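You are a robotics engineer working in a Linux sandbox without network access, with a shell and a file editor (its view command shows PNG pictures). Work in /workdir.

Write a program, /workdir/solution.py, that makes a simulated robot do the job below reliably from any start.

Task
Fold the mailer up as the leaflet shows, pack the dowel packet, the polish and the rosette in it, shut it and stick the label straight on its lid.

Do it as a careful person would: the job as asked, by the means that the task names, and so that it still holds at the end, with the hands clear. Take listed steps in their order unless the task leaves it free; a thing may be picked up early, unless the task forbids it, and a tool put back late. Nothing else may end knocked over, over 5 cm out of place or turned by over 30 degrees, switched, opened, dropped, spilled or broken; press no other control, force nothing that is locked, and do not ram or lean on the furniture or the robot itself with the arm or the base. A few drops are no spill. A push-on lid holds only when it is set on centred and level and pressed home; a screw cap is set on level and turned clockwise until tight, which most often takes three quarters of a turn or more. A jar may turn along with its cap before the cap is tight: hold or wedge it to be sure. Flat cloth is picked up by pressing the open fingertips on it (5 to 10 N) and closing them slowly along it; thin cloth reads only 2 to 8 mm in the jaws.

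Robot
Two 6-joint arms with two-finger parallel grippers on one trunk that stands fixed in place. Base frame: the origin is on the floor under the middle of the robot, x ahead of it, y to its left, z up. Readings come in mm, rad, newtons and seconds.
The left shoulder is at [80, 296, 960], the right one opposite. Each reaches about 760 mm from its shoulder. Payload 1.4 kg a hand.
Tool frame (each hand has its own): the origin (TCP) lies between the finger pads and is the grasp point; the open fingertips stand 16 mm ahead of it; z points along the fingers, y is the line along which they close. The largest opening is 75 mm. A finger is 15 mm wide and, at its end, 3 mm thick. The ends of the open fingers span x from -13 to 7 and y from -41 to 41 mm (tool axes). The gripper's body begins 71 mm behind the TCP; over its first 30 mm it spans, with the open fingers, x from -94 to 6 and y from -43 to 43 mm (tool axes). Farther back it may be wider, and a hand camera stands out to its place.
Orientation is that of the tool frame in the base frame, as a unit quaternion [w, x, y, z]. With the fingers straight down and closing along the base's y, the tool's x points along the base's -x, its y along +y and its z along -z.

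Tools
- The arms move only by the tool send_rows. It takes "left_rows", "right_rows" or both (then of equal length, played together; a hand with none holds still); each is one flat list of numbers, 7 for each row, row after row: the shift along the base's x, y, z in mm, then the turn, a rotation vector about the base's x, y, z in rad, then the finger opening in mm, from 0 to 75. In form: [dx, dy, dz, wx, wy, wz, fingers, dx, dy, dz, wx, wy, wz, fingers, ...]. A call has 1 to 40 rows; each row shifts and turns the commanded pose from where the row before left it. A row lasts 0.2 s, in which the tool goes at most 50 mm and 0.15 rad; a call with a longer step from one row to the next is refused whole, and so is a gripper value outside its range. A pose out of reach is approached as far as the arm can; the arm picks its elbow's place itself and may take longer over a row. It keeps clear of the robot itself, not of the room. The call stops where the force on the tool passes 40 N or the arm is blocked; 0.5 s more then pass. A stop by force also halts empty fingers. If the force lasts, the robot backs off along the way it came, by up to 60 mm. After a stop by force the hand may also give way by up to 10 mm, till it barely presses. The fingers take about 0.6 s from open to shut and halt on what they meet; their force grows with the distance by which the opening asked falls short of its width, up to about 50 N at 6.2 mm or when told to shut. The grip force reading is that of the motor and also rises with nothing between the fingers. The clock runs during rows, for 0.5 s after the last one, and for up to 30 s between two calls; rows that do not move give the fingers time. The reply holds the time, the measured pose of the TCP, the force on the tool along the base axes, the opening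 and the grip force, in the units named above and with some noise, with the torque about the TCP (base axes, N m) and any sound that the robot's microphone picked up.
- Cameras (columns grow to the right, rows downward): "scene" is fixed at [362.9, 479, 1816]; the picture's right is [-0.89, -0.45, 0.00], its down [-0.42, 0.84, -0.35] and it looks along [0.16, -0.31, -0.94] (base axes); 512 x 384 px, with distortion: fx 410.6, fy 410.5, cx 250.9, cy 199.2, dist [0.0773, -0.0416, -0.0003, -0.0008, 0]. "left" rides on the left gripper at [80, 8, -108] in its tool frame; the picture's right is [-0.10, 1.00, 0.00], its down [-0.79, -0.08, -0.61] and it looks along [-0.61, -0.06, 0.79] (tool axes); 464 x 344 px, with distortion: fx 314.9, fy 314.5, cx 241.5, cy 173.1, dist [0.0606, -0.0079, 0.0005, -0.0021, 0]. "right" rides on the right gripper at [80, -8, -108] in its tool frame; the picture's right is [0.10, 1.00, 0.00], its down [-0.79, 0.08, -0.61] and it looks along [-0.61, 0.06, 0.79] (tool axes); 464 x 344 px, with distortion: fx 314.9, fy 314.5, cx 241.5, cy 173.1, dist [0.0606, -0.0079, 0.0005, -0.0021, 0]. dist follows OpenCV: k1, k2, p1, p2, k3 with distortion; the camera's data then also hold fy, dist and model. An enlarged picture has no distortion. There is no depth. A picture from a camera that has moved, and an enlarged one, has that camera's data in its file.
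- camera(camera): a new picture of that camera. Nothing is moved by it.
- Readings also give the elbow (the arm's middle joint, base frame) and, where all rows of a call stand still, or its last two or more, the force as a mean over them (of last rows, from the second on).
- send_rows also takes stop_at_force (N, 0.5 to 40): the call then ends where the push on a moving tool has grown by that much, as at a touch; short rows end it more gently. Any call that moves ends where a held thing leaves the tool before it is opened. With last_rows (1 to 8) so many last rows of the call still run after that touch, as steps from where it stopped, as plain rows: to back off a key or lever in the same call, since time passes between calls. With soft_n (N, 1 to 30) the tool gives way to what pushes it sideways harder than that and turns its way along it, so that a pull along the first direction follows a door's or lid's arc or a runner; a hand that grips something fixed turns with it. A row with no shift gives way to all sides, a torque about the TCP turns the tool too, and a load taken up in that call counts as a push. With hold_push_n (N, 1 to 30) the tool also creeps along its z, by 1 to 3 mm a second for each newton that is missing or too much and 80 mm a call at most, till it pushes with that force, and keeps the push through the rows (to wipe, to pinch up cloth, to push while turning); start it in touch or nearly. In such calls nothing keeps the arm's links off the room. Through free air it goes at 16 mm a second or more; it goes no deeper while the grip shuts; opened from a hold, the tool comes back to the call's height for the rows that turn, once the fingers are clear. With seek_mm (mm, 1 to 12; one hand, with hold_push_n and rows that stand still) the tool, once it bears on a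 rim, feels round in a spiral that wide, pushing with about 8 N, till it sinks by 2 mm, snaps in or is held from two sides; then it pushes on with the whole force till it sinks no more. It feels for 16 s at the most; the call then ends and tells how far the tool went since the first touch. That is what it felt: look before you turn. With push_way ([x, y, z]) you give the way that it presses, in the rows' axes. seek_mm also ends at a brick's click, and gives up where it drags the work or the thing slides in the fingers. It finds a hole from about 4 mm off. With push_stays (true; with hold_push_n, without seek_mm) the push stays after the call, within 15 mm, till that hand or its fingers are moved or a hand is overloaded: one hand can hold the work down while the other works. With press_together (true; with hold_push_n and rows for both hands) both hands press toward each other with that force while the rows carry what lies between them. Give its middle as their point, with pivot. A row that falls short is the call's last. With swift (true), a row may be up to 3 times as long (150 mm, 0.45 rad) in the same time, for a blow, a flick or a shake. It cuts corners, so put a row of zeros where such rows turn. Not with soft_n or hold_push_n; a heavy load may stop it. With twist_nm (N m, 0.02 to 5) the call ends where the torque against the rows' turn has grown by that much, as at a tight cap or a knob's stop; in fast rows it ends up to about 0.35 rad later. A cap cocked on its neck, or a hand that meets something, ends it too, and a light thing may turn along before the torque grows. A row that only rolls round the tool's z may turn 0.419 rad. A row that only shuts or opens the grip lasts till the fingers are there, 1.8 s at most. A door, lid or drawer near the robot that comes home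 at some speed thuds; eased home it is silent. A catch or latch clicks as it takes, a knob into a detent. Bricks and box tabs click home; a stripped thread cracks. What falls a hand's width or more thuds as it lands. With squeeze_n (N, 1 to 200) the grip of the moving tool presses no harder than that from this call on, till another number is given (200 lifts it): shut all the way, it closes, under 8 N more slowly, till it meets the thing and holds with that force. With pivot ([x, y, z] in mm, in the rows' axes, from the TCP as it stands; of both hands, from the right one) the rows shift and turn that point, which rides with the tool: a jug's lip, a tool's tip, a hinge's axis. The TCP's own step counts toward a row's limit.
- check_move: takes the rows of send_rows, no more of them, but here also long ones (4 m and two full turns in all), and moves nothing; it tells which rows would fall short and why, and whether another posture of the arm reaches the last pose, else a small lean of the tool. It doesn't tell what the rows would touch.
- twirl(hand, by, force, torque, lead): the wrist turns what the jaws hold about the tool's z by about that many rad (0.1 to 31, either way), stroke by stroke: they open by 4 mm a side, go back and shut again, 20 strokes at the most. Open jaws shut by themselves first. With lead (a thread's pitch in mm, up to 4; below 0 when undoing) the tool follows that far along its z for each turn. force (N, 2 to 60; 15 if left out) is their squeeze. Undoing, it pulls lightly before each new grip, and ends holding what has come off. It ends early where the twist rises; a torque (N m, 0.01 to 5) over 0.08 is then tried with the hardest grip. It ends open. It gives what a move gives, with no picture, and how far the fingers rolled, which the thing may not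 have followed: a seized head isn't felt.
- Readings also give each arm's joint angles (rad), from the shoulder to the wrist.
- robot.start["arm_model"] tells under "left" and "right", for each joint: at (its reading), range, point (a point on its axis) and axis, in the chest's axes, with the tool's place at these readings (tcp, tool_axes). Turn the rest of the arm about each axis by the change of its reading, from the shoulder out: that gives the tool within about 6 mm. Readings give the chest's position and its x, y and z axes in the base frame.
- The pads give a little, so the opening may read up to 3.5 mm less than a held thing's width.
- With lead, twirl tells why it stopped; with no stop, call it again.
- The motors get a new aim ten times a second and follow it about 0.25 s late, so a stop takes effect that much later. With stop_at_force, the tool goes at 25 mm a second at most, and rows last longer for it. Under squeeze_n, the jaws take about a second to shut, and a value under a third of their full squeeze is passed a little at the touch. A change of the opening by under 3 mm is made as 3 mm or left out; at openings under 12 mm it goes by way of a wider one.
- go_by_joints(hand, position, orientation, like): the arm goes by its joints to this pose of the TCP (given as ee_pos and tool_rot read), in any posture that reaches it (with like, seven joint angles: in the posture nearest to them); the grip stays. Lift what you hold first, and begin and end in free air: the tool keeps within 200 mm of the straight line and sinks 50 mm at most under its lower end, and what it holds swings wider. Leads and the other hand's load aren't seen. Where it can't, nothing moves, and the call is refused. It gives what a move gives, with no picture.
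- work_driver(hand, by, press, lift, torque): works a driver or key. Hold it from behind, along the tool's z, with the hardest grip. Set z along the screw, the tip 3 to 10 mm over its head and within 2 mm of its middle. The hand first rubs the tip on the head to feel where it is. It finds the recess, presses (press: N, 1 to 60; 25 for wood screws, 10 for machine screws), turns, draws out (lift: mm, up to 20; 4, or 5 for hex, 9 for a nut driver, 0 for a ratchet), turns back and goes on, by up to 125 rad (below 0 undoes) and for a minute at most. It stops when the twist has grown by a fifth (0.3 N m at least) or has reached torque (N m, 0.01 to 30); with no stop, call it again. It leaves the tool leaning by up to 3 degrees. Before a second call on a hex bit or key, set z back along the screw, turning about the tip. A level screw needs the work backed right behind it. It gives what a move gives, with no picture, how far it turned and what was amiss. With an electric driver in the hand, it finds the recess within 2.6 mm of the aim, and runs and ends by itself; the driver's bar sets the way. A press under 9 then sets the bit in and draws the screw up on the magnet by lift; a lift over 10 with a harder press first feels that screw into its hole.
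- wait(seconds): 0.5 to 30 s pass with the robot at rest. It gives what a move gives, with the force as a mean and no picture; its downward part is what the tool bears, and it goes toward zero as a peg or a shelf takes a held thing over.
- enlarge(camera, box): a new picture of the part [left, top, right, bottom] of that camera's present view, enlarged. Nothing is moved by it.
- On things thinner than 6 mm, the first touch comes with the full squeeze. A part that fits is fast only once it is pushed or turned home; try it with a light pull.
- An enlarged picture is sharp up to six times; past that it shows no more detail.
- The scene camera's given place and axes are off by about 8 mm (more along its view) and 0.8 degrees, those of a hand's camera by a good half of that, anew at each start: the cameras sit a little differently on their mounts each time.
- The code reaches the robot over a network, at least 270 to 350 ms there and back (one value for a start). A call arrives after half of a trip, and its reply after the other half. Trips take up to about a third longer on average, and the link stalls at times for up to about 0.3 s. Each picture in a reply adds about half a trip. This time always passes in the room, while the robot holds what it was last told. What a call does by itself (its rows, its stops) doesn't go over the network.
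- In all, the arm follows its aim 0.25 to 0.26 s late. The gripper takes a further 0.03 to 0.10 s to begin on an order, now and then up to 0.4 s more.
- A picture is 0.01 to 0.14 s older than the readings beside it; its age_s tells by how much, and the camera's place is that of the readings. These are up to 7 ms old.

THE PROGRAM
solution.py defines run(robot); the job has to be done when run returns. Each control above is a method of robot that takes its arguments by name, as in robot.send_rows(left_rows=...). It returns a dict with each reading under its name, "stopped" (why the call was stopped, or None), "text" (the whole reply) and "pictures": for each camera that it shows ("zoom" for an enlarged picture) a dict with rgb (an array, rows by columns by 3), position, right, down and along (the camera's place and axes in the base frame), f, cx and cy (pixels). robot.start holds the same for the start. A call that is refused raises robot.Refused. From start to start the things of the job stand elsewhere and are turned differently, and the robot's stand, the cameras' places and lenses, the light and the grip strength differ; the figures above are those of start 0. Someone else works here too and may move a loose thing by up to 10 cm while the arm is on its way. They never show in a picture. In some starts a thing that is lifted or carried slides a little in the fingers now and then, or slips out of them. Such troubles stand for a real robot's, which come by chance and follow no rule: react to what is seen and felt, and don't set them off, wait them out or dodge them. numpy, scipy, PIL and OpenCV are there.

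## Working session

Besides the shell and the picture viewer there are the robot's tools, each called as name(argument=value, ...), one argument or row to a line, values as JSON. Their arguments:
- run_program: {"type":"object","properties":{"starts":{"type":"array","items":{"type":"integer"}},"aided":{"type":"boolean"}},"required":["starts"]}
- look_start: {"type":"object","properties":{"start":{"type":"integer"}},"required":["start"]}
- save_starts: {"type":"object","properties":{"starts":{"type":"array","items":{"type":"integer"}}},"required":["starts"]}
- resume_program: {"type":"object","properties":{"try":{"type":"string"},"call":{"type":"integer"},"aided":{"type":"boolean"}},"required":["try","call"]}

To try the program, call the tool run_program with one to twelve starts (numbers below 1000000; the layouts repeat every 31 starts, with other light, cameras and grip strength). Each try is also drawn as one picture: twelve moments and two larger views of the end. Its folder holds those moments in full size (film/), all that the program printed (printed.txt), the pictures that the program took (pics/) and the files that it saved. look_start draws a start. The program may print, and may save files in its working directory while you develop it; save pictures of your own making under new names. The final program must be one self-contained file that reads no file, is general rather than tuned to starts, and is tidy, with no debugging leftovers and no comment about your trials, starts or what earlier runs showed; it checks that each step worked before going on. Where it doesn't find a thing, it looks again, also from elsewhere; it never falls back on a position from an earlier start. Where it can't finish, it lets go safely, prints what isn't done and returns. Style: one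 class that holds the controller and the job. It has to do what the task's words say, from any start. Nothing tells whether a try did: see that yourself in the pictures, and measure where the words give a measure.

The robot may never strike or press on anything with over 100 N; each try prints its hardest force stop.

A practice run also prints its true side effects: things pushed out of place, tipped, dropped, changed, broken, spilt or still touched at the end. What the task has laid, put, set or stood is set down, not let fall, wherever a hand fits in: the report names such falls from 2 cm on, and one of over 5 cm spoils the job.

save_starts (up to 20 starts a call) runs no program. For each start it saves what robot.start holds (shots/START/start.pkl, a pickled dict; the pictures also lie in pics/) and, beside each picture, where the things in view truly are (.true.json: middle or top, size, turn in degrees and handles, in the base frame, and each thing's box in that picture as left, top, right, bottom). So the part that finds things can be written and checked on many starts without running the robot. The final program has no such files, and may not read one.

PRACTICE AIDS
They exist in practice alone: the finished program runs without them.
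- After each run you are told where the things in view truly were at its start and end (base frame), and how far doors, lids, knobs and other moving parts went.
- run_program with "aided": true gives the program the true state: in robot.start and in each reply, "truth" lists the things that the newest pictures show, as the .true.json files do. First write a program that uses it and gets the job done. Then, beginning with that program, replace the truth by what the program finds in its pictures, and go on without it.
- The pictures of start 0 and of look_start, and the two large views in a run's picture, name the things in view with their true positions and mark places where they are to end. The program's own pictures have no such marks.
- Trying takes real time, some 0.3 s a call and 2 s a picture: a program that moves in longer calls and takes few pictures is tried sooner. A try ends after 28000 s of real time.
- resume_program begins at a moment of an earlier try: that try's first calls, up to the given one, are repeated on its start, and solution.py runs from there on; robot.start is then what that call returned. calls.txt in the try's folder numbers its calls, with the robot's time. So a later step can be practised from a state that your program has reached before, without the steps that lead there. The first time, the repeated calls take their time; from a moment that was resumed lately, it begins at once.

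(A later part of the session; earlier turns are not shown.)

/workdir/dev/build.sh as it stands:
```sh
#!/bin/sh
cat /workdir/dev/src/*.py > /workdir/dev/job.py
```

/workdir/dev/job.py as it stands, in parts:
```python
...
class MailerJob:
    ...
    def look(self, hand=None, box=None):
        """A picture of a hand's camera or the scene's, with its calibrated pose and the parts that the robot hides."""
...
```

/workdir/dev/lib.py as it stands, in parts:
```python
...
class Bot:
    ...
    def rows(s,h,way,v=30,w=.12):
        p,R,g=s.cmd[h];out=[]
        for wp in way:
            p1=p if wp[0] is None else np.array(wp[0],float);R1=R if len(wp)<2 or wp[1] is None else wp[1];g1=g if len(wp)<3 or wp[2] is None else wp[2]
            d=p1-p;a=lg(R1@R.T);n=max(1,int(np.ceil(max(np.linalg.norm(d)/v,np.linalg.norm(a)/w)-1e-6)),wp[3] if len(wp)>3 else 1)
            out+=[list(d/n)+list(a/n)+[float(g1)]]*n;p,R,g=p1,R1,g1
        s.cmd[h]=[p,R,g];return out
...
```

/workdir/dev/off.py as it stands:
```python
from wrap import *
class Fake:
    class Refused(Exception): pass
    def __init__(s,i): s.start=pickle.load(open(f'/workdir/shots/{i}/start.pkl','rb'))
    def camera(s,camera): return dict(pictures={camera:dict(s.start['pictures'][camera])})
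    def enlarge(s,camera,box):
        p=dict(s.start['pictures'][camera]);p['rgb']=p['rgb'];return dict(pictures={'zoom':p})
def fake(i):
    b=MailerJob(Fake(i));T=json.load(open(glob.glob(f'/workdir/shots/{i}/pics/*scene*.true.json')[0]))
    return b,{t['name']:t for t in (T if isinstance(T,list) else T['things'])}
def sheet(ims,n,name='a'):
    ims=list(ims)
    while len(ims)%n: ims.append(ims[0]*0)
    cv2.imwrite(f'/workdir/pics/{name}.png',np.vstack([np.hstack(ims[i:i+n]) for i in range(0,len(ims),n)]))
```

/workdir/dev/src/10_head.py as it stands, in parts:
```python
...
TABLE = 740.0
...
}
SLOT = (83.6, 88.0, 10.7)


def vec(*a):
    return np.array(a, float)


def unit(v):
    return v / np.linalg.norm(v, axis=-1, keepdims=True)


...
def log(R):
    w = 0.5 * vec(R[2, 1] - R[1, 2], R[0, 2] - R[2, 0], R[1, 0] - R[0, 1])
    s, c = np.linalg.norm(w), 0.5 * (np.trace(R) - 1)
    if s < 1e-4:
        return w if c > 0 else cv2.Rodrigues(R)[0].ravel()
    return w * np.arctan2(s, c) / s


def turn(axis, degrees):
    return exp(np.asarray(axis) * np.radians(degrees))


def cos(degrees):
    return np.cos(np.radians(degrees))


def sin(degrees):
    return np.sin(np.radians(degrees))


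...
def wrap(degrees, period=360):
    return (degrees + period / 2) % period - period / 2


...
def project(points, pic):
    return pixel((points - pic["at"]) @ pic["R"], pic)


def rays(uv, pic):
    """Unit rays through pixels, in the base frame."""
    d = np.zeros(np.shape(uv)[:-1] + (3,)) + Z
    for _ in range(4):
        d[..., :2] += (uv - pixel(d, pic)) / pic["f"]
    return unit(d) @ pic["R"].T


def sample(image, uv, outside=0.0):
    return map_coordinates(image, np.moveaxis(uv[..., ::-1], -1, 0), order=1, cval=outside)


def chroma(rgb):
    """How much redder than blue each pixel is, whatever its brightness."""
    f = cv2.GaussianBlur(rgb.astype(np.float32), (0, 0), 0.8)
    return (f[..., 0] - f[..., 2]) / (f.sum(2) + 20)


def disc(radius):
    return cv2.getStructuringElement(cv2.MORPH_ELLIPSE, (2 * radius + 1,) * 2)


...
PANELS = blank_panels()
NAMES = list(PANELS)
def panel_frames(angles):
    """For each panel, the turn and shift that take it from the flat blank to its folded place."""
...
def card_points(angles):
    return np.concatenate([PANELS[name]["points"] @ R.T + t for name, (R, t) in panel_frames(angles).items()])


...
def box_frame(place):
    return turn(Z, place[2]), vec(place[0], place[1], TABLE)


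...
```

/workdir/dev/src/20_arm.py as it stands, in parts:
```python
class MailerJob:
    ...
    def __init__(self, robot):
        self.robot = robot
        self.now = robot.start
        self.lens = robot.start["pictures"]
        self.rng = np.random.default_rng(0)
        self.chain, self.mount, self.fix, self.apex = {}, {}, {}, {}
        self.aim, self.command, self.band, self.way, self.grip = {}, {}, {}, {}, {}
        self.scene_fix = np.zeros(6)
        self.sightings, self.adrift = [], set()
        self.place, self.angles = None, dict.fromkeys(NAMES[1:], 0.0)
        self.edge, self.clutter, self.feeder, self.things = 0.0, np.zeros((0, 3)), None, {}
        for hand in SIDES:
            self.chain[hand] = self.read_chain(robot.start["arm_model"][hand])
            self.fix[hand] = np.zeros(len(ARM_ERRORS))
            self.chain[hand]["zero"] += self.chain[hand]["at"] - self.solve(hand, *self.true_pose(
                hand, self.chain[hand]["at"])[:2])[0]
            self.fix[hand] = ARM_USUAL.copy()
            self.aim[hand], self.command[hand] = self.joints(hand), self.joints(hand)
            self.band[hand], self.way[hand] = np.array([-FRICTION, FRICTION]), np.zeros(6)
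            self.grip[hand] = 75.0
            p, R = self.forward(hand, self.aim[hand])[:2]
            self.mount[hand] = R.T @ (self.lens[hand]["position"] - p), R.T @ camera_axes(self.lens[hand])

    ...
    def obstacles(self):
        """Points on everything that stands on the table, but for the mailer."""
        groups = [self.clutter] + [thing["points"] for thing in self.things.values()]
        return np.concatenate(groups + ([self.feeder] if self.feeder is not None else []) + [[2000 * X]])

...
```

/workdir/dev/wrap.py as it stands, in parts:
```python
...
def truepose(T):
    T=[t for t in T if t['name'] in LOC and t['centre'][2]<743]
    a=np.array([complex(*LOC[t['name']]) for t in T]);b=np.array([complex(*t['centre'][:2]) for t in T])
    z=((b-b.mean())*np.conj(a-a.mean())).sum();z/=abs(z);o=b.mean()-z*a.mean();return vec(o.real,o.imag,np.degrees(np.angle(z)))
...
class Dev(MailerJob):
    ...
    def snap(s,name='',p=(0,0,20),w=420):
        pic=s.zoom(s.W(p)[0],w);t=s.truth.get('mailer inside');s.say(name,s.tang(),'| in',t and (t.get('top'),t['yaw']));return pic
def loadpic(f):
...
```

View /workdir/pics/a.png

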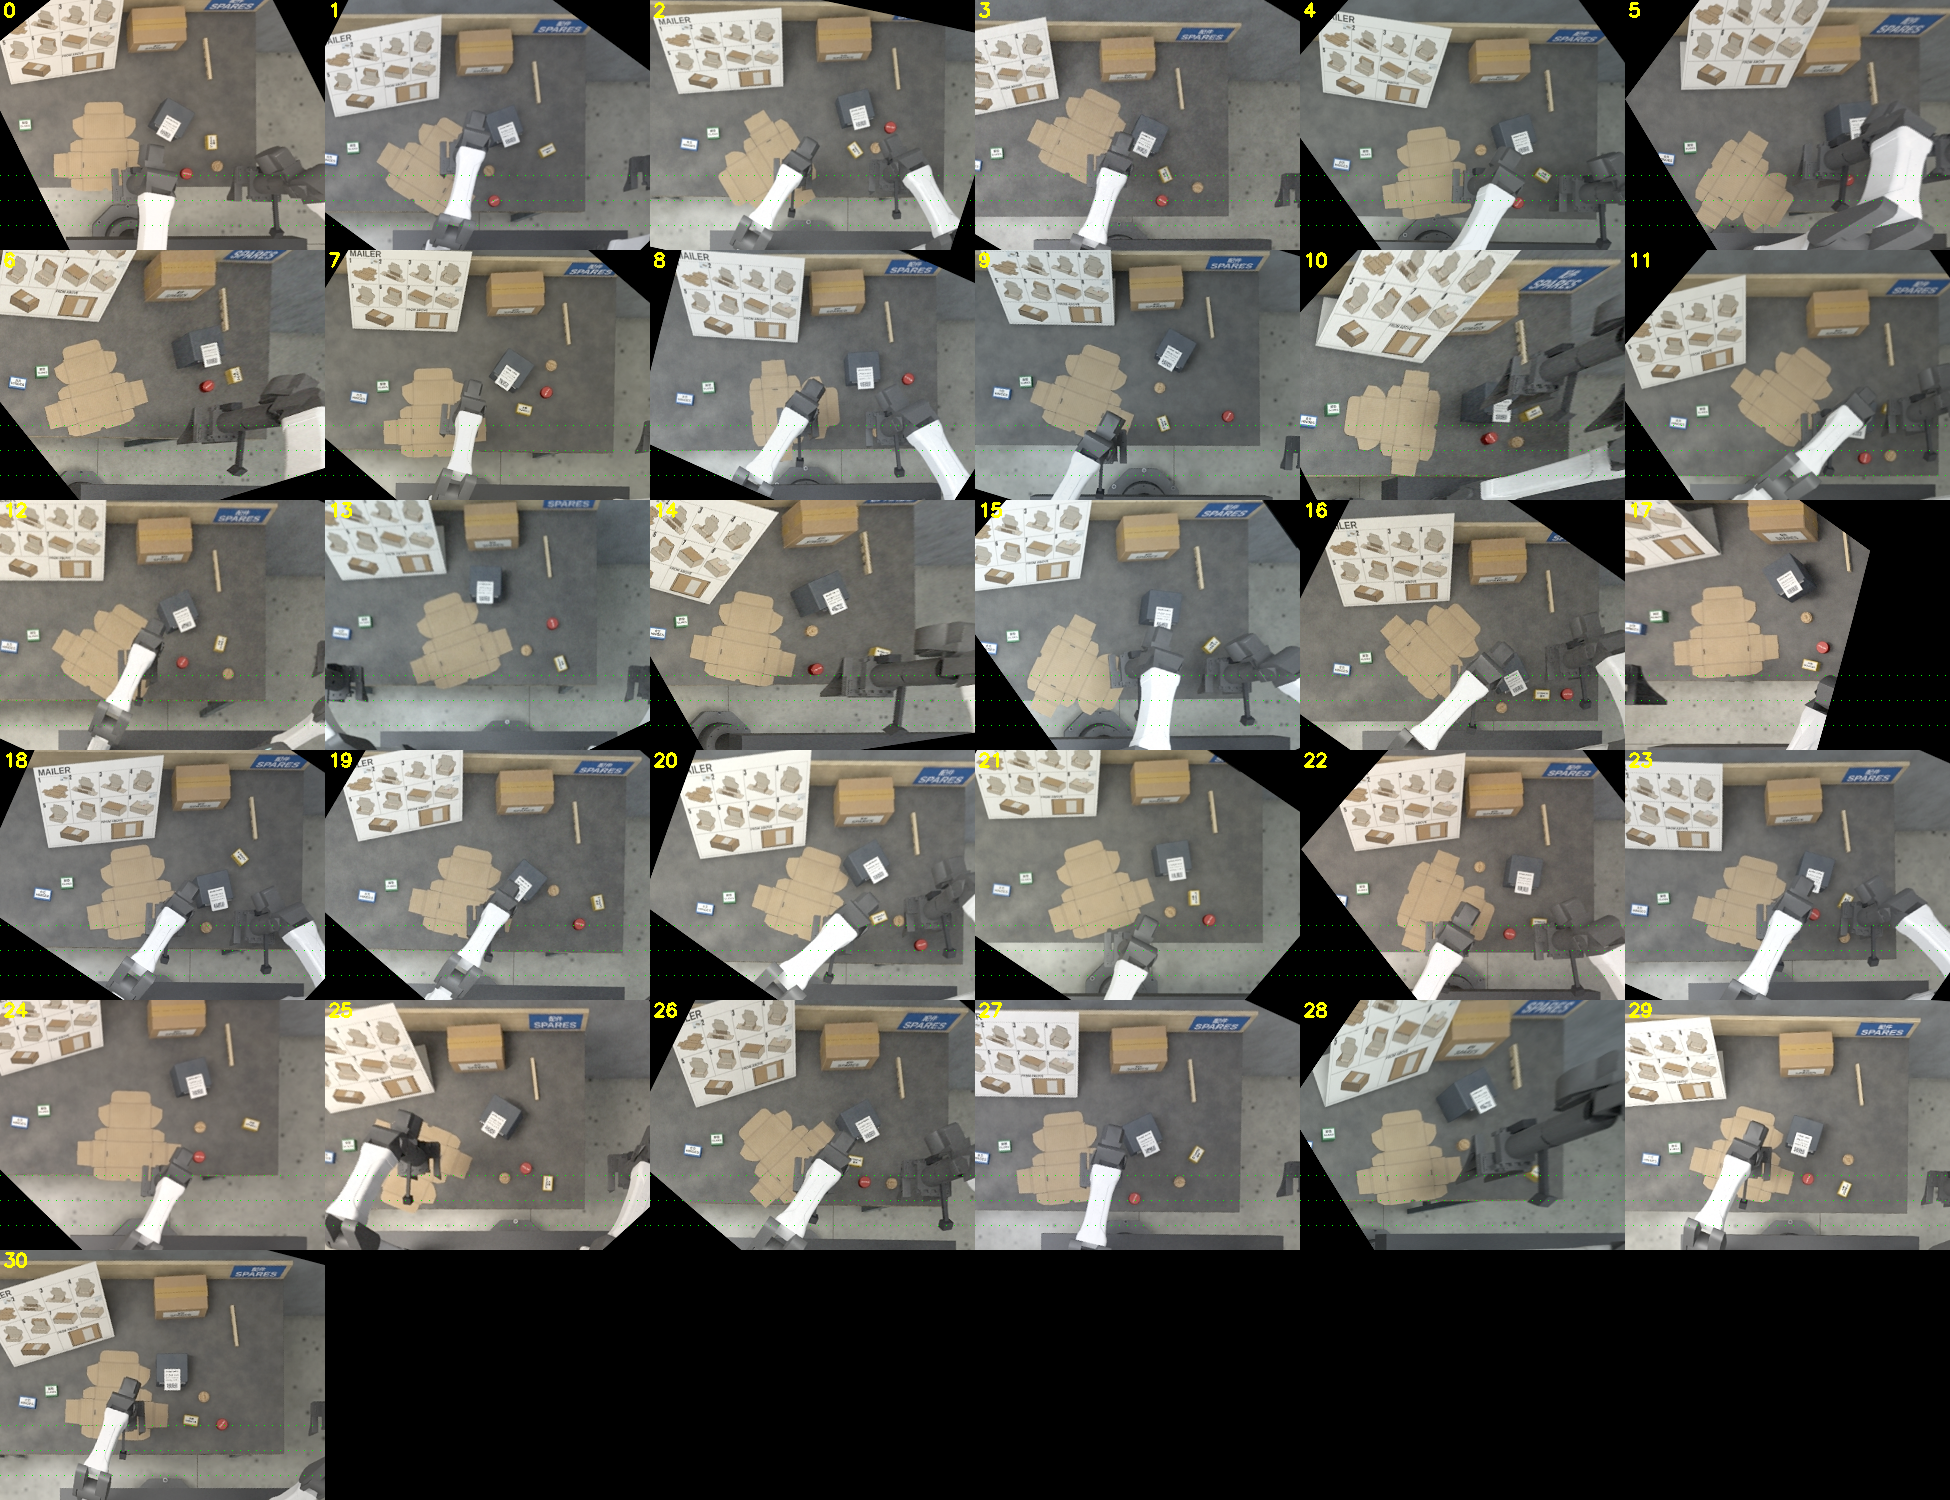

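```bash
cd /workdir; python3 - <<'E'
import re
s=open('dev/src/10_head.py').read()
s=s.replace('''SLOT = (83.6, 88.0, 10.7)
''','''SLOT = (83.6, 88.0, 10.7)
BALANCE = np.array([0.0, 52.0, 0.0])

# The things to pack: length, width (0 if round), height.
THINGS = {"dowel packet": (56, 36, 20), "polish": (45, 0, 18), "rosette": (42, 0, 18)}
LABEL = (60.0, 80.0)
FEEDER = (120.0, 118.0, 75.0)
CELL = 4.0
GRID = np.stack(np.meshgrid(np.arange(120, 1000, CELL), np.arange(-680, 760, CELL), [TABLE], indexing="ij"), -1)[:, :, 0]
''')
s=s.replace('''def chroma(rgb):
    """How much redder than blue each pixel is, whatever its brightness."""
    f = cv2.GaussianBlur(rgb.astype(np.float32), (0, 0), 0.8)
    return (f[..., 0] - f[..., 2]) / (f.sum(2) + 20)
''','''def on_plane(uv, pic, z):
    """Where the rays through pixels meet a level plane."""
    d = rays(np.asarray(uv, float), pic)
    return pic["at"] + d * ((z - pic["at"][2]) / np.minimum(d[..., 2], -1e-3))[..., None]


def blobs(mask):
    """Outlines of the separate parts of a mask."""
    found = cv2.findContours(mask.astype(np.uint8), cv2.RETR_EXTERNAL, cv2.CHAIN_APPROX_NONE)[0]
    return [contour[:, 0] for contour in found if len(contour) > 12]


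def filled(shape, polygon):
    return cv2.fillPoly(np.zeros(shape, np.uint8), [np.round(polygon).astype(np.int32)], 1) > 0


def hull(points):
    return cv2.convexHull(np.asarray(points, np.float32))[:, 0]


def block(middle, size, yaw=0.0):
    """Points through a box, or a disc if it has no width, that stands at a place on the table."""
    length, width, height = size
    if width:
        plan = np.array(list(product(*(np.linspace(-a / 2, a / 2, int(a / 10) + 2) for a in (length, width)))))
    else:
        plan = np.array([(r * cos(a), r * sin(a)) for r in (length / 5, length / 2) for a in range(0, 360, 20)])
    points = [np.c_[plan, np.full(len(plan), z)] for z in np.linspace(0, height, int(height / 12) + 2)]
    return np.concatenate(points) @ turn(Z, yaw).T + vec(middle[0], middle[1], TABLE)
''')
open('dev/src/10_head.py','w').write(s)
E
cat > dev/src/40_find.py <<'E'

    # ---------------------------------------------------------------- finding things

    def tints(self, pic):
        """How much lighter, redder and yellower than the table each pixel is."""
        tone = np.log(cv2.GaussianBlur(pic["rgb"].astype(np.float32), (0, 0), 0.7) + 12)
        zone = GRID[::4, ::4]
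        zone = zone[(np.abs(zone[..., 0] - max(self.edge, 330) - 170) < 160) & (np.abs(zone[..., 1] - 100) < 500)]
        uv = project(zone, pic)
        u, v = uv[(sample(pic["hidden"], uv, 1) == 0) & ((zone - pic["at"]) @ pic["R"][:, 2] > 50)].astype(int).T
        tones = tone[v, u] if len(u) > 20 else tone[pic["hidden"] == 0]
        r, g, b = np.moveaxis(tone - np.median(tones[tones.mean(1) <= np.percentile(tones.mean(1), 60)], 0), -1, 0)
        return (r + g + b) / 3, r - g, g - b

    def find_blank(self, pic):
        """The flat blank's place, by its shape among all that is coloured like card."""
        _, red, yellow = self.tints(pic)
        card = np.clip(np.minimum(red / 0.08, yellow / 0.12), 0, 1) - 0.5
        view = sample(card * (pic["hidden"] == 0), project(GRID, pic)).astype(np.float32)
        points, best = card_points(dict.fromkeys(NAMES, 0.0)) - BALANCE, (-1, None)
        for yaw in range(-180, 180, 4):
            shape = np.zeros((125, 125), np.uint8)
            shape[tuple(np.round(62 + points @ turn(Z, yaw)[:2].T / CELL).astype(int).T)] = 1
            shape = cv2.morphologyEx(shape, cv2.MORPH_CLOSE, disc(2))
            kernel = 2.5 * shape - 1.5 * cv2.dilate(shape, disc(5))
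            scores = cv2.filter2D(view, -1, kernel / np.abs(kernel).sum(), borderType=cv2.BORDER_CONSTANT)
            if scores.max() > best[0]:
                middle = GRID.reshape(-1, 3)[scores.argmax()] - turn(Z, yaw) @ BALANCE
                best = scores.max(), vec(middle[0], middle[1], yaw)
        return best[1] if best[0] > 0.2 else None

    def card_mask(self, pic):
        M, origin = box_frame(self.place)
        mask = np.zeros(pic["hidden"].shape, np.uint8)
        for name, (R, t) in panel_frames(self.angles).items():
            points = (PANELS[name]["rim"] @ R.T + t) @ M.T + origin
            points = points[(points - pic["at"]) @ pic["R"][:, 2] > 30]
            if len(points) > 2:
                cv2.fillConvexPoly(mask, hull(project(points, pic)).astype(np.int32), 1)
        return cv2.dilate(mask, disc(int(8 * pic["f"] / np.linalg.norm(origin - pic["at"])) + 1))

    def find_table(self, pic):
        """The table's front edge and its right end: the first long straight steps out from the blank."""
        light, red, yellow = self.tints(pic)
        plain = (np.hypot(red, yellow) < 0.2) & (pic["hidden"] == 0) & (self.card_mask(pic) == 0)
        view = sample(np.where(plain, light, np.nan), project(GRID, pic), np.nan)

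        def first_step(rows, start):
            steps = np.ma.masked_invalid(rows[:-3] - rows[3:])
            sizes = np.where(steps.count(1) > 15, np.ma.median(np.abs(steps), 1).filled(0), 0)[:start]
            found = np.flatnonzero(sizes > 0.12)
            low = max(found[-1] - 5, 0) if len(found) else 0
            return low + np.argmax(sizes[low:low + 6]) + 1.5

        M, origin = box_frame(self.place)
        row, column = ((origin + M @ BALANCE - GRID[0, 0])[:2] / CELL).astype(int)
        front = first_step(view[:, 110:320], row)
        end = first_step(view[int(front) + 5:int(front) + 130].T, column - 60)
        self.edge, self.end = GRID[0, 0, :2] + CELL * vec(front, end)

    def find_label(self, pic):
        """The label's middle and the heading of its free end, where the barcode is; None if it is not in view."""
        light, red, yellow = self.tints(pic)
        paper = (light > 0.55) & (np.hypot(red, yellow) < 0.2) & (pic["hidden"] == 0)
        best = (12, None)
        for contour in blobs(paper):
            points = hull(on_plane(hull(contour), pic, TABLE + FEEDER[2])[:, :2])
            middle, size, yaw = cv2.minAreaRect(points)
            misfit = np.linalg.norm(np.sort(size) - LABEL) + 50 * (1 - cv2.contourArea(points) / (np.prod(size) + 1))
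            if misfit < best[0] and middle[0] > self.edge - 30:
                best = misfit, (vec(*middle, TABLE + FEEDER[2]), yaw + 90 * (size[0] < size[1]))
        if best[1] is None:
            return None
        middle, yaw = best[1]
        strip = block(26 * X, (20, 36, 0))[:, :2]
        ends = [sample(light, project(np.c_[strip, 0 * strip[:, 0]] @ turn(Z, a).T + middle, pic)).mean()
                for a in (yaw, yaw + 180)]
        return middle, wrap(yaw + 180 * np.argmin(ends))

    def find_things(self, pic):
        """The things to pack that lie on the table in this picture, by their colours and outlines."""
        light, red, yellow = self.tints(pic)
        free = (pic["hidden"] == 0) & (self.card_mask(pic) == 0)
        found = {}
        for contour in blobs(((red + yellow > 0.16) | (light > 0.55)) & free):
            seen, inside = hull(contour), filled(light.shape, contour)
            middle = on_plane(np.argwhere(filled(light.shape, seen)).mean(0)[::-1], pic, TABLE + 9.5)
            coloured = inside & (red + yellow > 0.16)
            if not (self.edge < middle[0] < 850 and middle[1] > self.end and coloured.sum() > 0.3 * inside.sum()):
                continue
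            hue = np.degrees(np.arctan2(yellow[coloured].mean(), red[coloured].mean()))
            white = (inside & (light > 0.8) & (red + yellow < 0.35)).sum() / inside.sum()
            name = "polish" if hue < 25 else "dowel packet" if hue > 66 or white > 0.15 else "rosette"
            for yaw in range(0, 180, 3) if THINGS[name][1] else [0]:
                points = block(middle, THINGS[name], yaw)
                model = hull(project(points, pic))
                shared = cv2.intersectConvexConvex(seen, model)[0]
                match = shared / (cv2.contourArea(seen) + cv2.contourArea(model) - shared)
                if match > found.get(name, {}).get("match", 0.6):
                    found[name] = dict(match=match, middle=middle, yaw=yaw, points=points, hue=hue, white=white)
        return found

    def find_clutter(self, pic):
        """Points over all else that stands on the table; what is large may be as tall as its outline allows."""
        light, red, yellow = self.tints(pic)
        known = self.card_mask(pic) | pic["hidden"]
        for points in [thing["points"] for thing in self.things.values()] + [self.feeder] * (self.feeder is not None):
            known |= cv2.dilate(filled(known.shape, hull(project(points, pic))).astype(np.uint8), disc(3))
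        mask = (((np.hypot(red, yellow) > 0.15) | (light > 0.5)) & (known == 0)).astype(np.uint8)
        mask = cv2.morphologyEx(cv2.morphologyEx(mask, cv2.MORPH_CLOSE, disc(2)), cv2.MORPH_OPEN, disc(1))
        view = (sample(mask, project(GRID, pic)) > 0) & (GRID[..., 0] > self.edge + 12) & (GRID[..., 1] > self.end + 12)
        points = [np.zeros((0, 3))]
        for contour in blobs(view):
            column = GRID[::3, ::3][cv2.dilate(filled(view.shape, contour).astype(np.uint8), disc(1))[::3, ::3] > 0]
            points += [column + 10 * Z, column + 25 * Z]
            for z in range(40, 400, 15) if len(column) > 80 else ():
                column = column[sample(cv2.dilate(mask, disc(3)), project(column + z * Z, pic), 1) > 0]
                points.append(column + z * Z)
        self.clutter = np.concatenate(points)

    def note_label(self, found):
        self.label = found
        self.feeder = block(found[0] - 43 * turn(Z, found[1]) @ X, FEEDER, found[1])
        self.feeder = np.r_[self.feeder, block(found[0], (*LABEL[::-1], 0), found[1]) + FEEDER[2] * Z]
E
python3 - <<'E'
s=open('/workdir/dev/src/20_arm.py').read()
s=s.replace("        self.edge, self.clutter, self.feeder, self.things = 0.0, np.zeros((0, 3)), None, {}\n","        self.edge, self.end, self.clutter, self.things = 0.0, -1000.0, np.zeros((0, 3)), {}\n        self.label = self.feeder = None\n")
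open('/workdir/dev/src/20_arm.py','w').write(s)
E
sh dev/build.sh
cat > /tmp/t.py <<'E'
import sys; sys.path.insert(0,'/workdir/dev')
from off import *
ims=[];out={}
for i in range(31):
    b,T=fake(i);pic=b.look();t0=time.time()
    b.place=b.find_blank(pic);tp=vec(*T['mailer']['centre'][:2],T['mailer inside']['yaw'])
    if b.place is None: print(i,'no blank');b.place=tp
    e=b.place-tp;e[2]=wrap(e[2])
    b.find_table(pic);L=b.find_label(pic)
    s=f'{i} {np.round(tp)} e{np.round(e)} edge {b.edge} end {b.end} '
    if L: b.note_label(L);s+=f"L{np.round(L[0]-T['label']['centre'])[:2]} {wrap(L[1]-T['label']['yaw']):.0f} "
    else:
        s+='noL '
        if 'label' in T: b.note_label((vec(*T['label']['centre']),T['label']['yaw']))
    b.things=b.find_things(pic)
    for n in THINGS:
        t=b.things.get(n)
        s+=f"| {n[0]} "+('-' if not t else f"{np.linalg.norm(t['middle']-T[n]['centre']) if n in T else -1:.0f} m{t['match']:.2f} h{t['hue']:.0f} w{t['white']:.2f} "+(f"{wrap(t['yaw']-T[n]['yaw'],180):.0f}" if n[0]=='d' and n in T else ''))
    b.find_clutter(pic);print(s)
    g=GRID[::-1,::-1];uv=project(g,pic).astype(np.float32);im=cv2.remap(pic['rgb'],uv[...,0],uv[...,1],cv2.INTER_LINEAR)[...,::-1]
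    im=(255*(im/255.)**.7).astype(np.uint8)
    def px(p): return ((g[0,0,:2]-p[:,:2])/CELL).round().astype(int).clip(0,np.array(im.shape[:2])-1).T
    for p in sorted(b.obstacles()[:-1],key=lambda p:p[2]): im[tuple(px(p[None]))]=(0,255-min(255,(p[2]-TABLE)),255)
    im[int((g[0,0,0]-b.edge)/CELL),::3]=(0,255,0);im[::3,int((g[0,0,1]-b.end)/CELL)]=(0,255,0)
    cv2.putText(im,str(i),(3,16),0,.6,(0,255,255),2);ims.append(im)
sheet(ims,5)
E
python3 /tmp/t.py
```

```text
0 [441. 272. -89.] e[ 3. 10.  1.] edge 354.0 end -322.0 L[ 2. 13.] -89 | d 13 m0.77 h74 w0.22 -8| p 13 m0.86 h4 w0.00 | r 17 m0.91 h55 w0.00 
1 [ 379.  299. -122.] e[10. 10. -2.] edge 250.0 end -338.0 L[ 6. -0.] -90 | d 8 m0.76 h73 w0.22 -11| p 7 m0.84 h2 w0.00 | r 4 m0.91 h53 w0.00 
2 [449. 173.  31.] e[19. 11.  1.] edge 314.0 end -474.0 L[11. 10.] -89 | d 16 m0.77 h74 w0.27 -6| p 16 m0.87 h3 w0.00 | r 17 m0.86 h54 w0.00 
3 [ 510.  268. -115.] e[-13.  27.  -1.] edge 234.0 end -310.0 L[-15.  21.] -95 | d 26 m0.73 h72 w0.08 -9| p 24 m0.82 h3 w0.00 | r 29 m0.90 h53 w0.00 
4 [358. 164. -81.] e[-18.   7.  -3.] edge 234.0 end -486.0 L[-22.   1.] -91 | d 24 m0.80 h74 w0.00 -6| p 23 m0.85 h4 w0.13 | r 21 m0.89 h55 w0.00 
5 [376. 270. 148.] e[8. 2. 0.] edge 242.0 end -478.0 noL | d -| p -| r -
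6 [479. 314. -74.] e[ 7.  5. -2.] edge 162.0 end -374.0 L[-3.  6.] -92 | d 12 m0.82 h75 w0.09 -14| p 8 m0.93 h2 w0.00 | r -
7 [377. 279. -87.] e[  3. -13.  -1.] edge 294.0 end -454.0 L[ -4. -17.] -91 | d 18 m0.79 h76 w0.24 -8| p 19 m0.89 h3 w0.00 | r 19 m0.89 h56 w0.00 
8 [ 457.  168. -176.] e[ 3. 28.  0.] edge 302.0 end -446.0 L[ 2. 33.] -90 | d -| p 38 m0.88 h6 w0.00 | r -
9 [ 497.  270. -110.] e[-26.   2.   2.] edge 322.0 end -438.0 L[-29.   4.] -90 | d 30 m0.73 h76 w0.22 -4| p 30 m0.84 h3 w0.00 | r 31 m0.89 h56 w0.00 
10 [402. 280.  -7.] e[  7. -15.  -1.] edge 410.0 end -198.0 noL | d -| p -| r -
11 [ 466.   89. -127.] e[ 9.  3. -1.] edge 194.0 end -554.0 noL | d -| p 10 m0.88 h2 w0.00 | r 8 m0.90 h54 w0.00 
12 [ 434.  270. -122.] e[11. 39. -2.] edge 182.0 end -362.0 L[ 2. 25.] -90 | d 27 m0.75 h73 w0.24 6| p 26 m0.86 h2 w0.00 | r 29 m0.86 h54 w0.00 
13 [466. 158. -70.] e[ 9.  2. -2.] edge 358.0 end -386.0 L[ 8. -0.] -89 | d 12 m0.78 h74 w0.17 4| p 11 m0.83 h2 w0.00 | r 10 m0.87 h55 w0.00 
14 [ 464.  343. -102.] e[ 13. -14.   2.] edge 358.0 end -358.0 L[ 19. -12.] -90 | d 33 m0.79 h75 w0.15 19| p 23 m0.91 h3 w0.00 | r 18 m0.94 h57 w0.00 
15 [434. 345. 154.] e[ 6.  5. -2.] edge 306.0 end -394.0 L[12. -0.] -90 | d 11 m0.80 h75 w0.07 8| p -| r -
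16 [ 445.  209. -136.] e[23.  0.  0.] edge 218.0 end -494.0 L[17. -3.] -90 | d 19 m0.80 h77 w0.04 -7| p 17 m0.87 h2 w0.00 | r 18 m0.87 h55 w0.00 
17 [521. 286. -86.] e[-21.  12.  -2.] edge 378.0 end -674.0 L[-18.   4.] -90 | d 20 m0.83 h77 w0.23 -5| p 20 m0.90 h2 w0.00 | r 21 m0.91 h57 w0.00 
18 [450. 153. -80.] e[15. -6.  0.] edge 306.0 end -506.0 L[  8. -12.] -90 | d 20 m0.74 h75 w0.13 12| p -| r 12 m0.86 h56 w0.00 
19 [ 458.  162. -101.] e[ 4.  3. -3.] edge 298.0 end -494.0 noL | d 9 m0.75 h74 w0.12 -9| p 8 m0.88 h3 w0.00 | r 7 m0.88 h54 w0.00 
20 [ 453.   93. -108.] e[ 6. -5.  0.] edge 250.0 end -662.0 L[  1. -10.] -91 | d 10 m0.75 h74 w0.02 -11| p 11 m0.91 h1 w0.00 | r 3 m0.72 h54 w0.00 
21 [497. 197. -72.] e[-14.   3.   0.] edge 330.0 end -450.0 L[-14.  -4.] -90 | d 17 m0.73 h75 w0.24 -9| p 20 m0.85 h2 w0.00 | r 19 m0.85 h58 w0.00 
22 [505. 170. 159.] e[-7. 11.  1.] edge 294.0 end -474.0 L[-9. 11.] -89 | d 15 m0.80 h74 w0.00 12| p 13 m0.85 h3 w0.00 | r 15 m0.88 h58 w0.00 
23 [ 414.  219. -105.] e[12. 10.  1.] edge 254.0 end -378.0 noL | d 22 m0.76 h75 w0.11 -28| p 11 m0.75 h4 w0.00 | r -
24 [480. 202. -92.] e[  8. -12.   0.] edge 402.0 end -414.0 L[  4. -19.] -91 | d 23 m0.74 h75 w0.12 -11| p 19 m0.83 h3 w0.00 | r 18 m0.85 h56 w0.00 Traceback (most recent call last):
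  File "/tmp/t.py", line 6, in <module>
    b.place=b.find_blank(pic);tp=vec(*T['mailer']['centre'][:2],T['mailer inside']['yaw'])
                                                                ~^^^^^^^^^^^^^^^^^
KeyError: 'mailer inside'
```

View /workdir/pics/a.png

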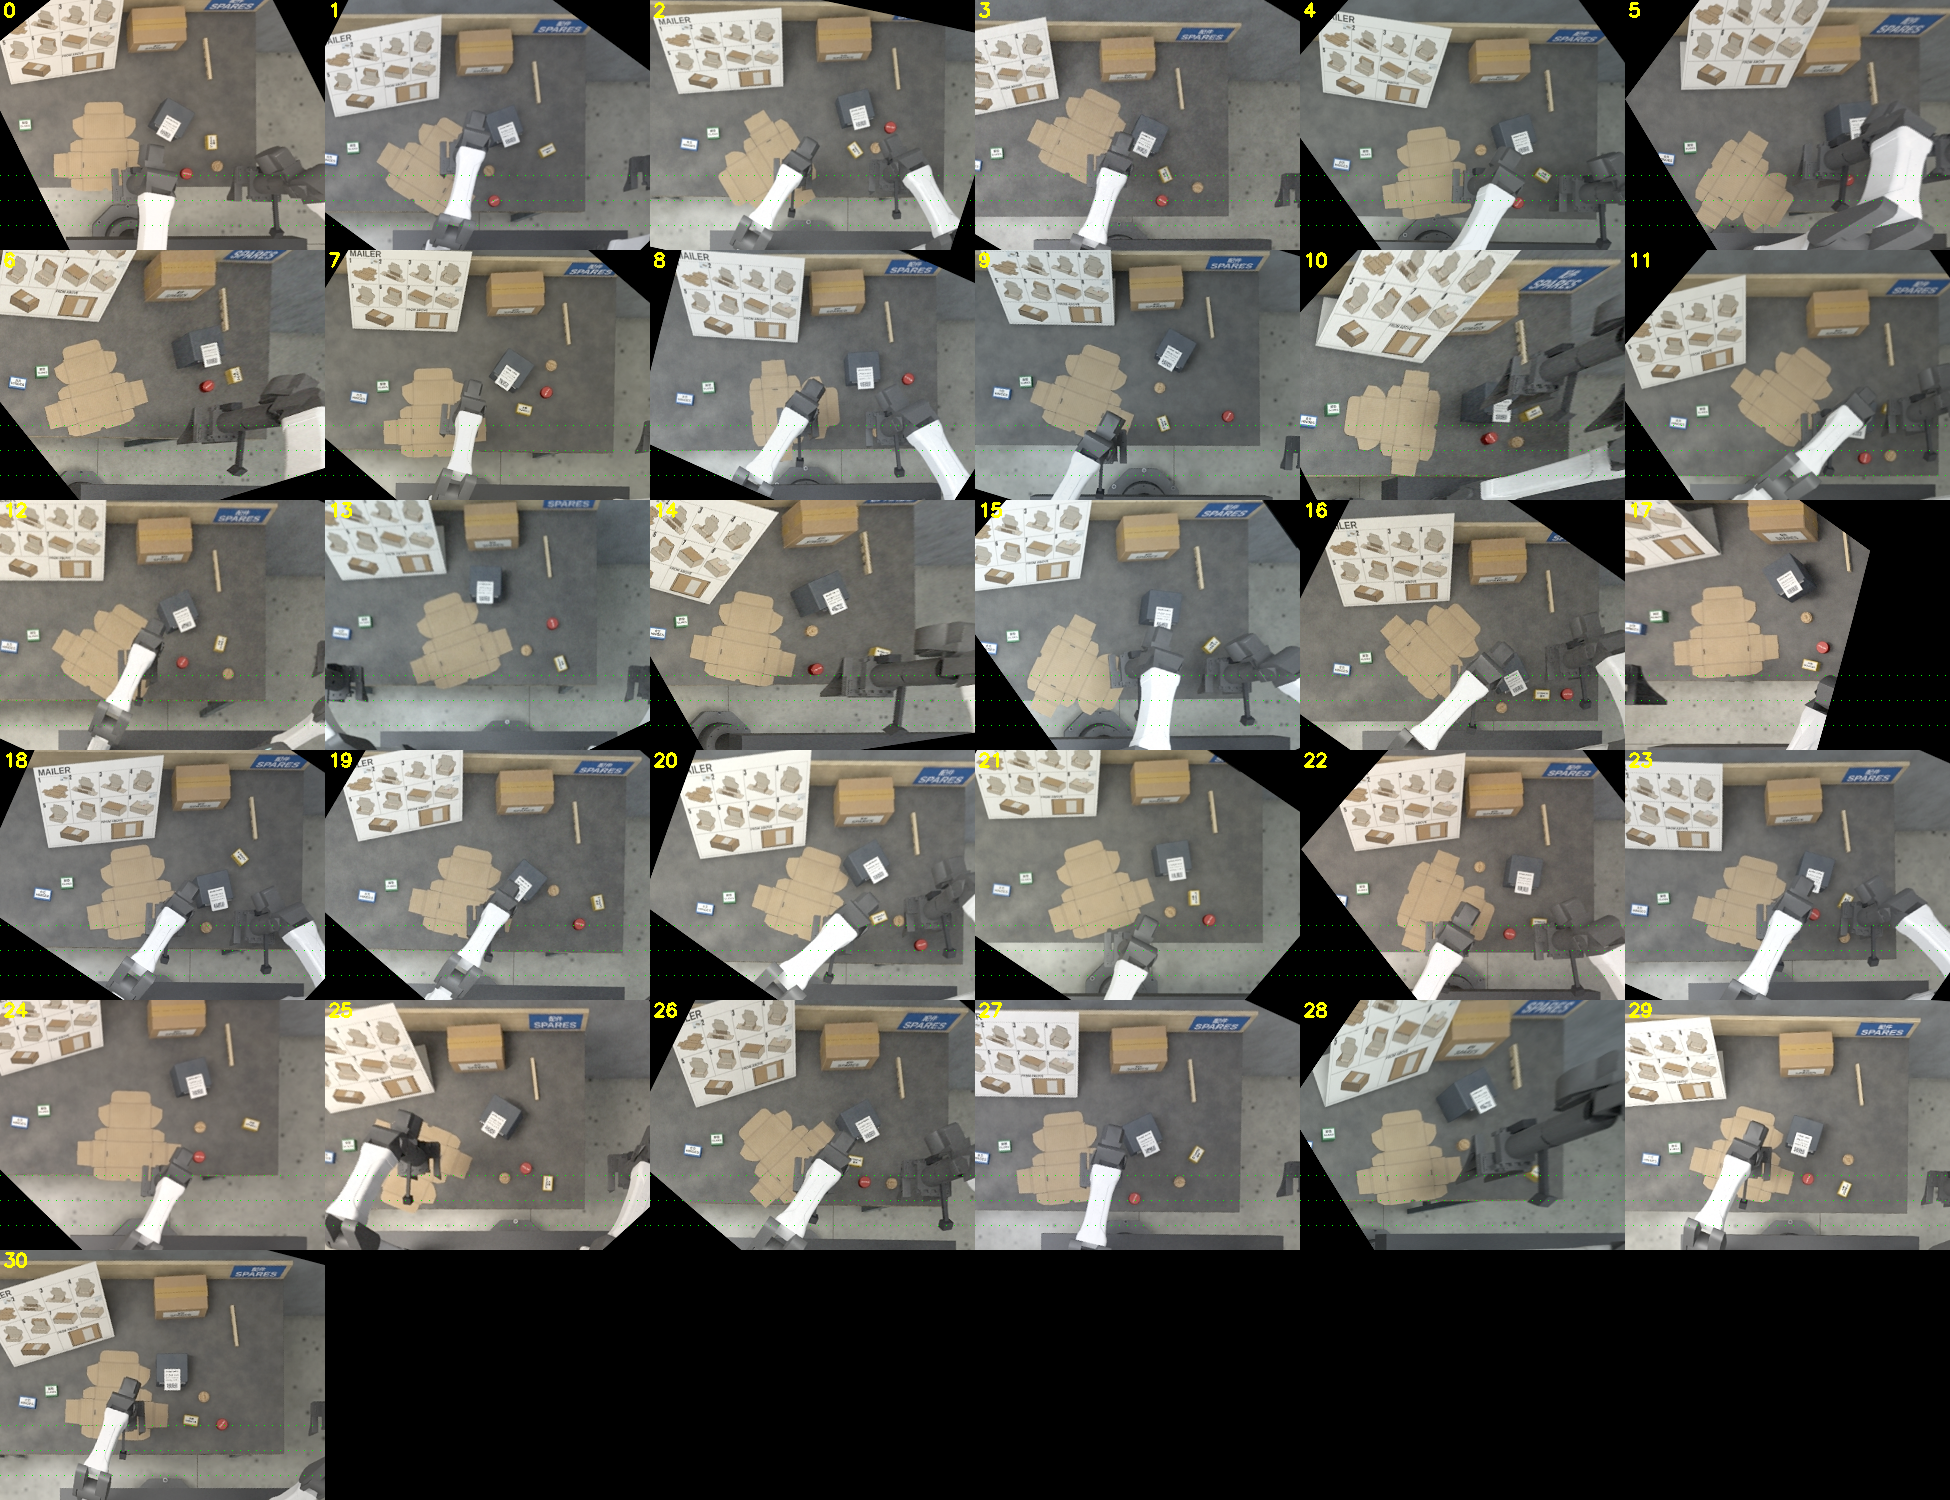

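```bash
cd /workdir; python3 - <<'E'
s=open('/tmp/t.py').read()
s=s.replace("tp=vec(*T['mailer']['centre'][:2],T['mailer inside']['yaw'])","tp=truepose(T.values())")
s=s.replace("b.find_table(pic);","b.find_table(pic);b.edge={6:352,10:197,12:291}.get(i,b.edge);b.end={10:-430}.get(i,b.end);")
s=s.replace("b.note_label((vec(*T['label']['centre']),T['label']['yaw']))","b.note_label((vec(*T['label']['centre'])+[*e[:2],0],T['label']['yaw']-90))")
s=s.replace("b.find_clutter(pic);print(s)","b.find_clutter(pic);i>24 and print(s);out[i]=dict(place=tp,edge=b.edge-e[0],end=b.end-e[1],clutter=b.clutter-[*e[:2],0],T=T)")
s+="pickle.dump(out,open('/workdir/dev/layouts.pkl','wb'))\n"
open('/tmp/t.py','w').write(s)
E
python3 /tmp/t.py
```

```text
25 no blank
25 [488. 314.  68.] e[0. 0. 0.] edge 262.0 end -670.0 noL | d 17 m0.69 h73 w0.32 13| p 17 m0.77 h2 w0.00 | r 16 m0.81 h54 w0.00 
26 [459. 131. -45.] e[-12.  -4.   1.] edge 282.0 end -494.0 L[-20.  -5.] -91 | d 19 m0.84 h76 w0.17 0| p 19 m0.89 h3 w0.00 | r 22 m0.92 h55 w0.00 
27 [386. 337. -83.] e[14. -6. -1.] edge 254.0 end -362.0 L[  9. -16.] -90 | d 22 m0.77 h73 w0.25 10| p 16 m0.79 h1 w0.00 | r 15 m0.85 h53 w0.00 
28 [395. 268. -82.] e[ 6. -5.  2.] edge 298.0 end -350.0 L[11. -8.] -89 | d -| p -| r 5 m0.89 h52 w0.00 
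29 [ 415.  227. -104.] e[ 7.  9. -0.] edge 250.0 end -430.0 L[1. 6.] -91 | d 9 m0.74 h76 w0.30 5| p 8 m0.80 h2 w0.00 | r 10 m0.89 h55 w0.00 
30 [463. 231. -93.] e[-15.   2.   1.] edge 282.0 end -434.0 L[-15.   5.] -91 | d 14 m0.74 h75 w0.17 3| p 15 m0.83 h2 w0.00 | r 17 m0.87 h54 w0.00 
```

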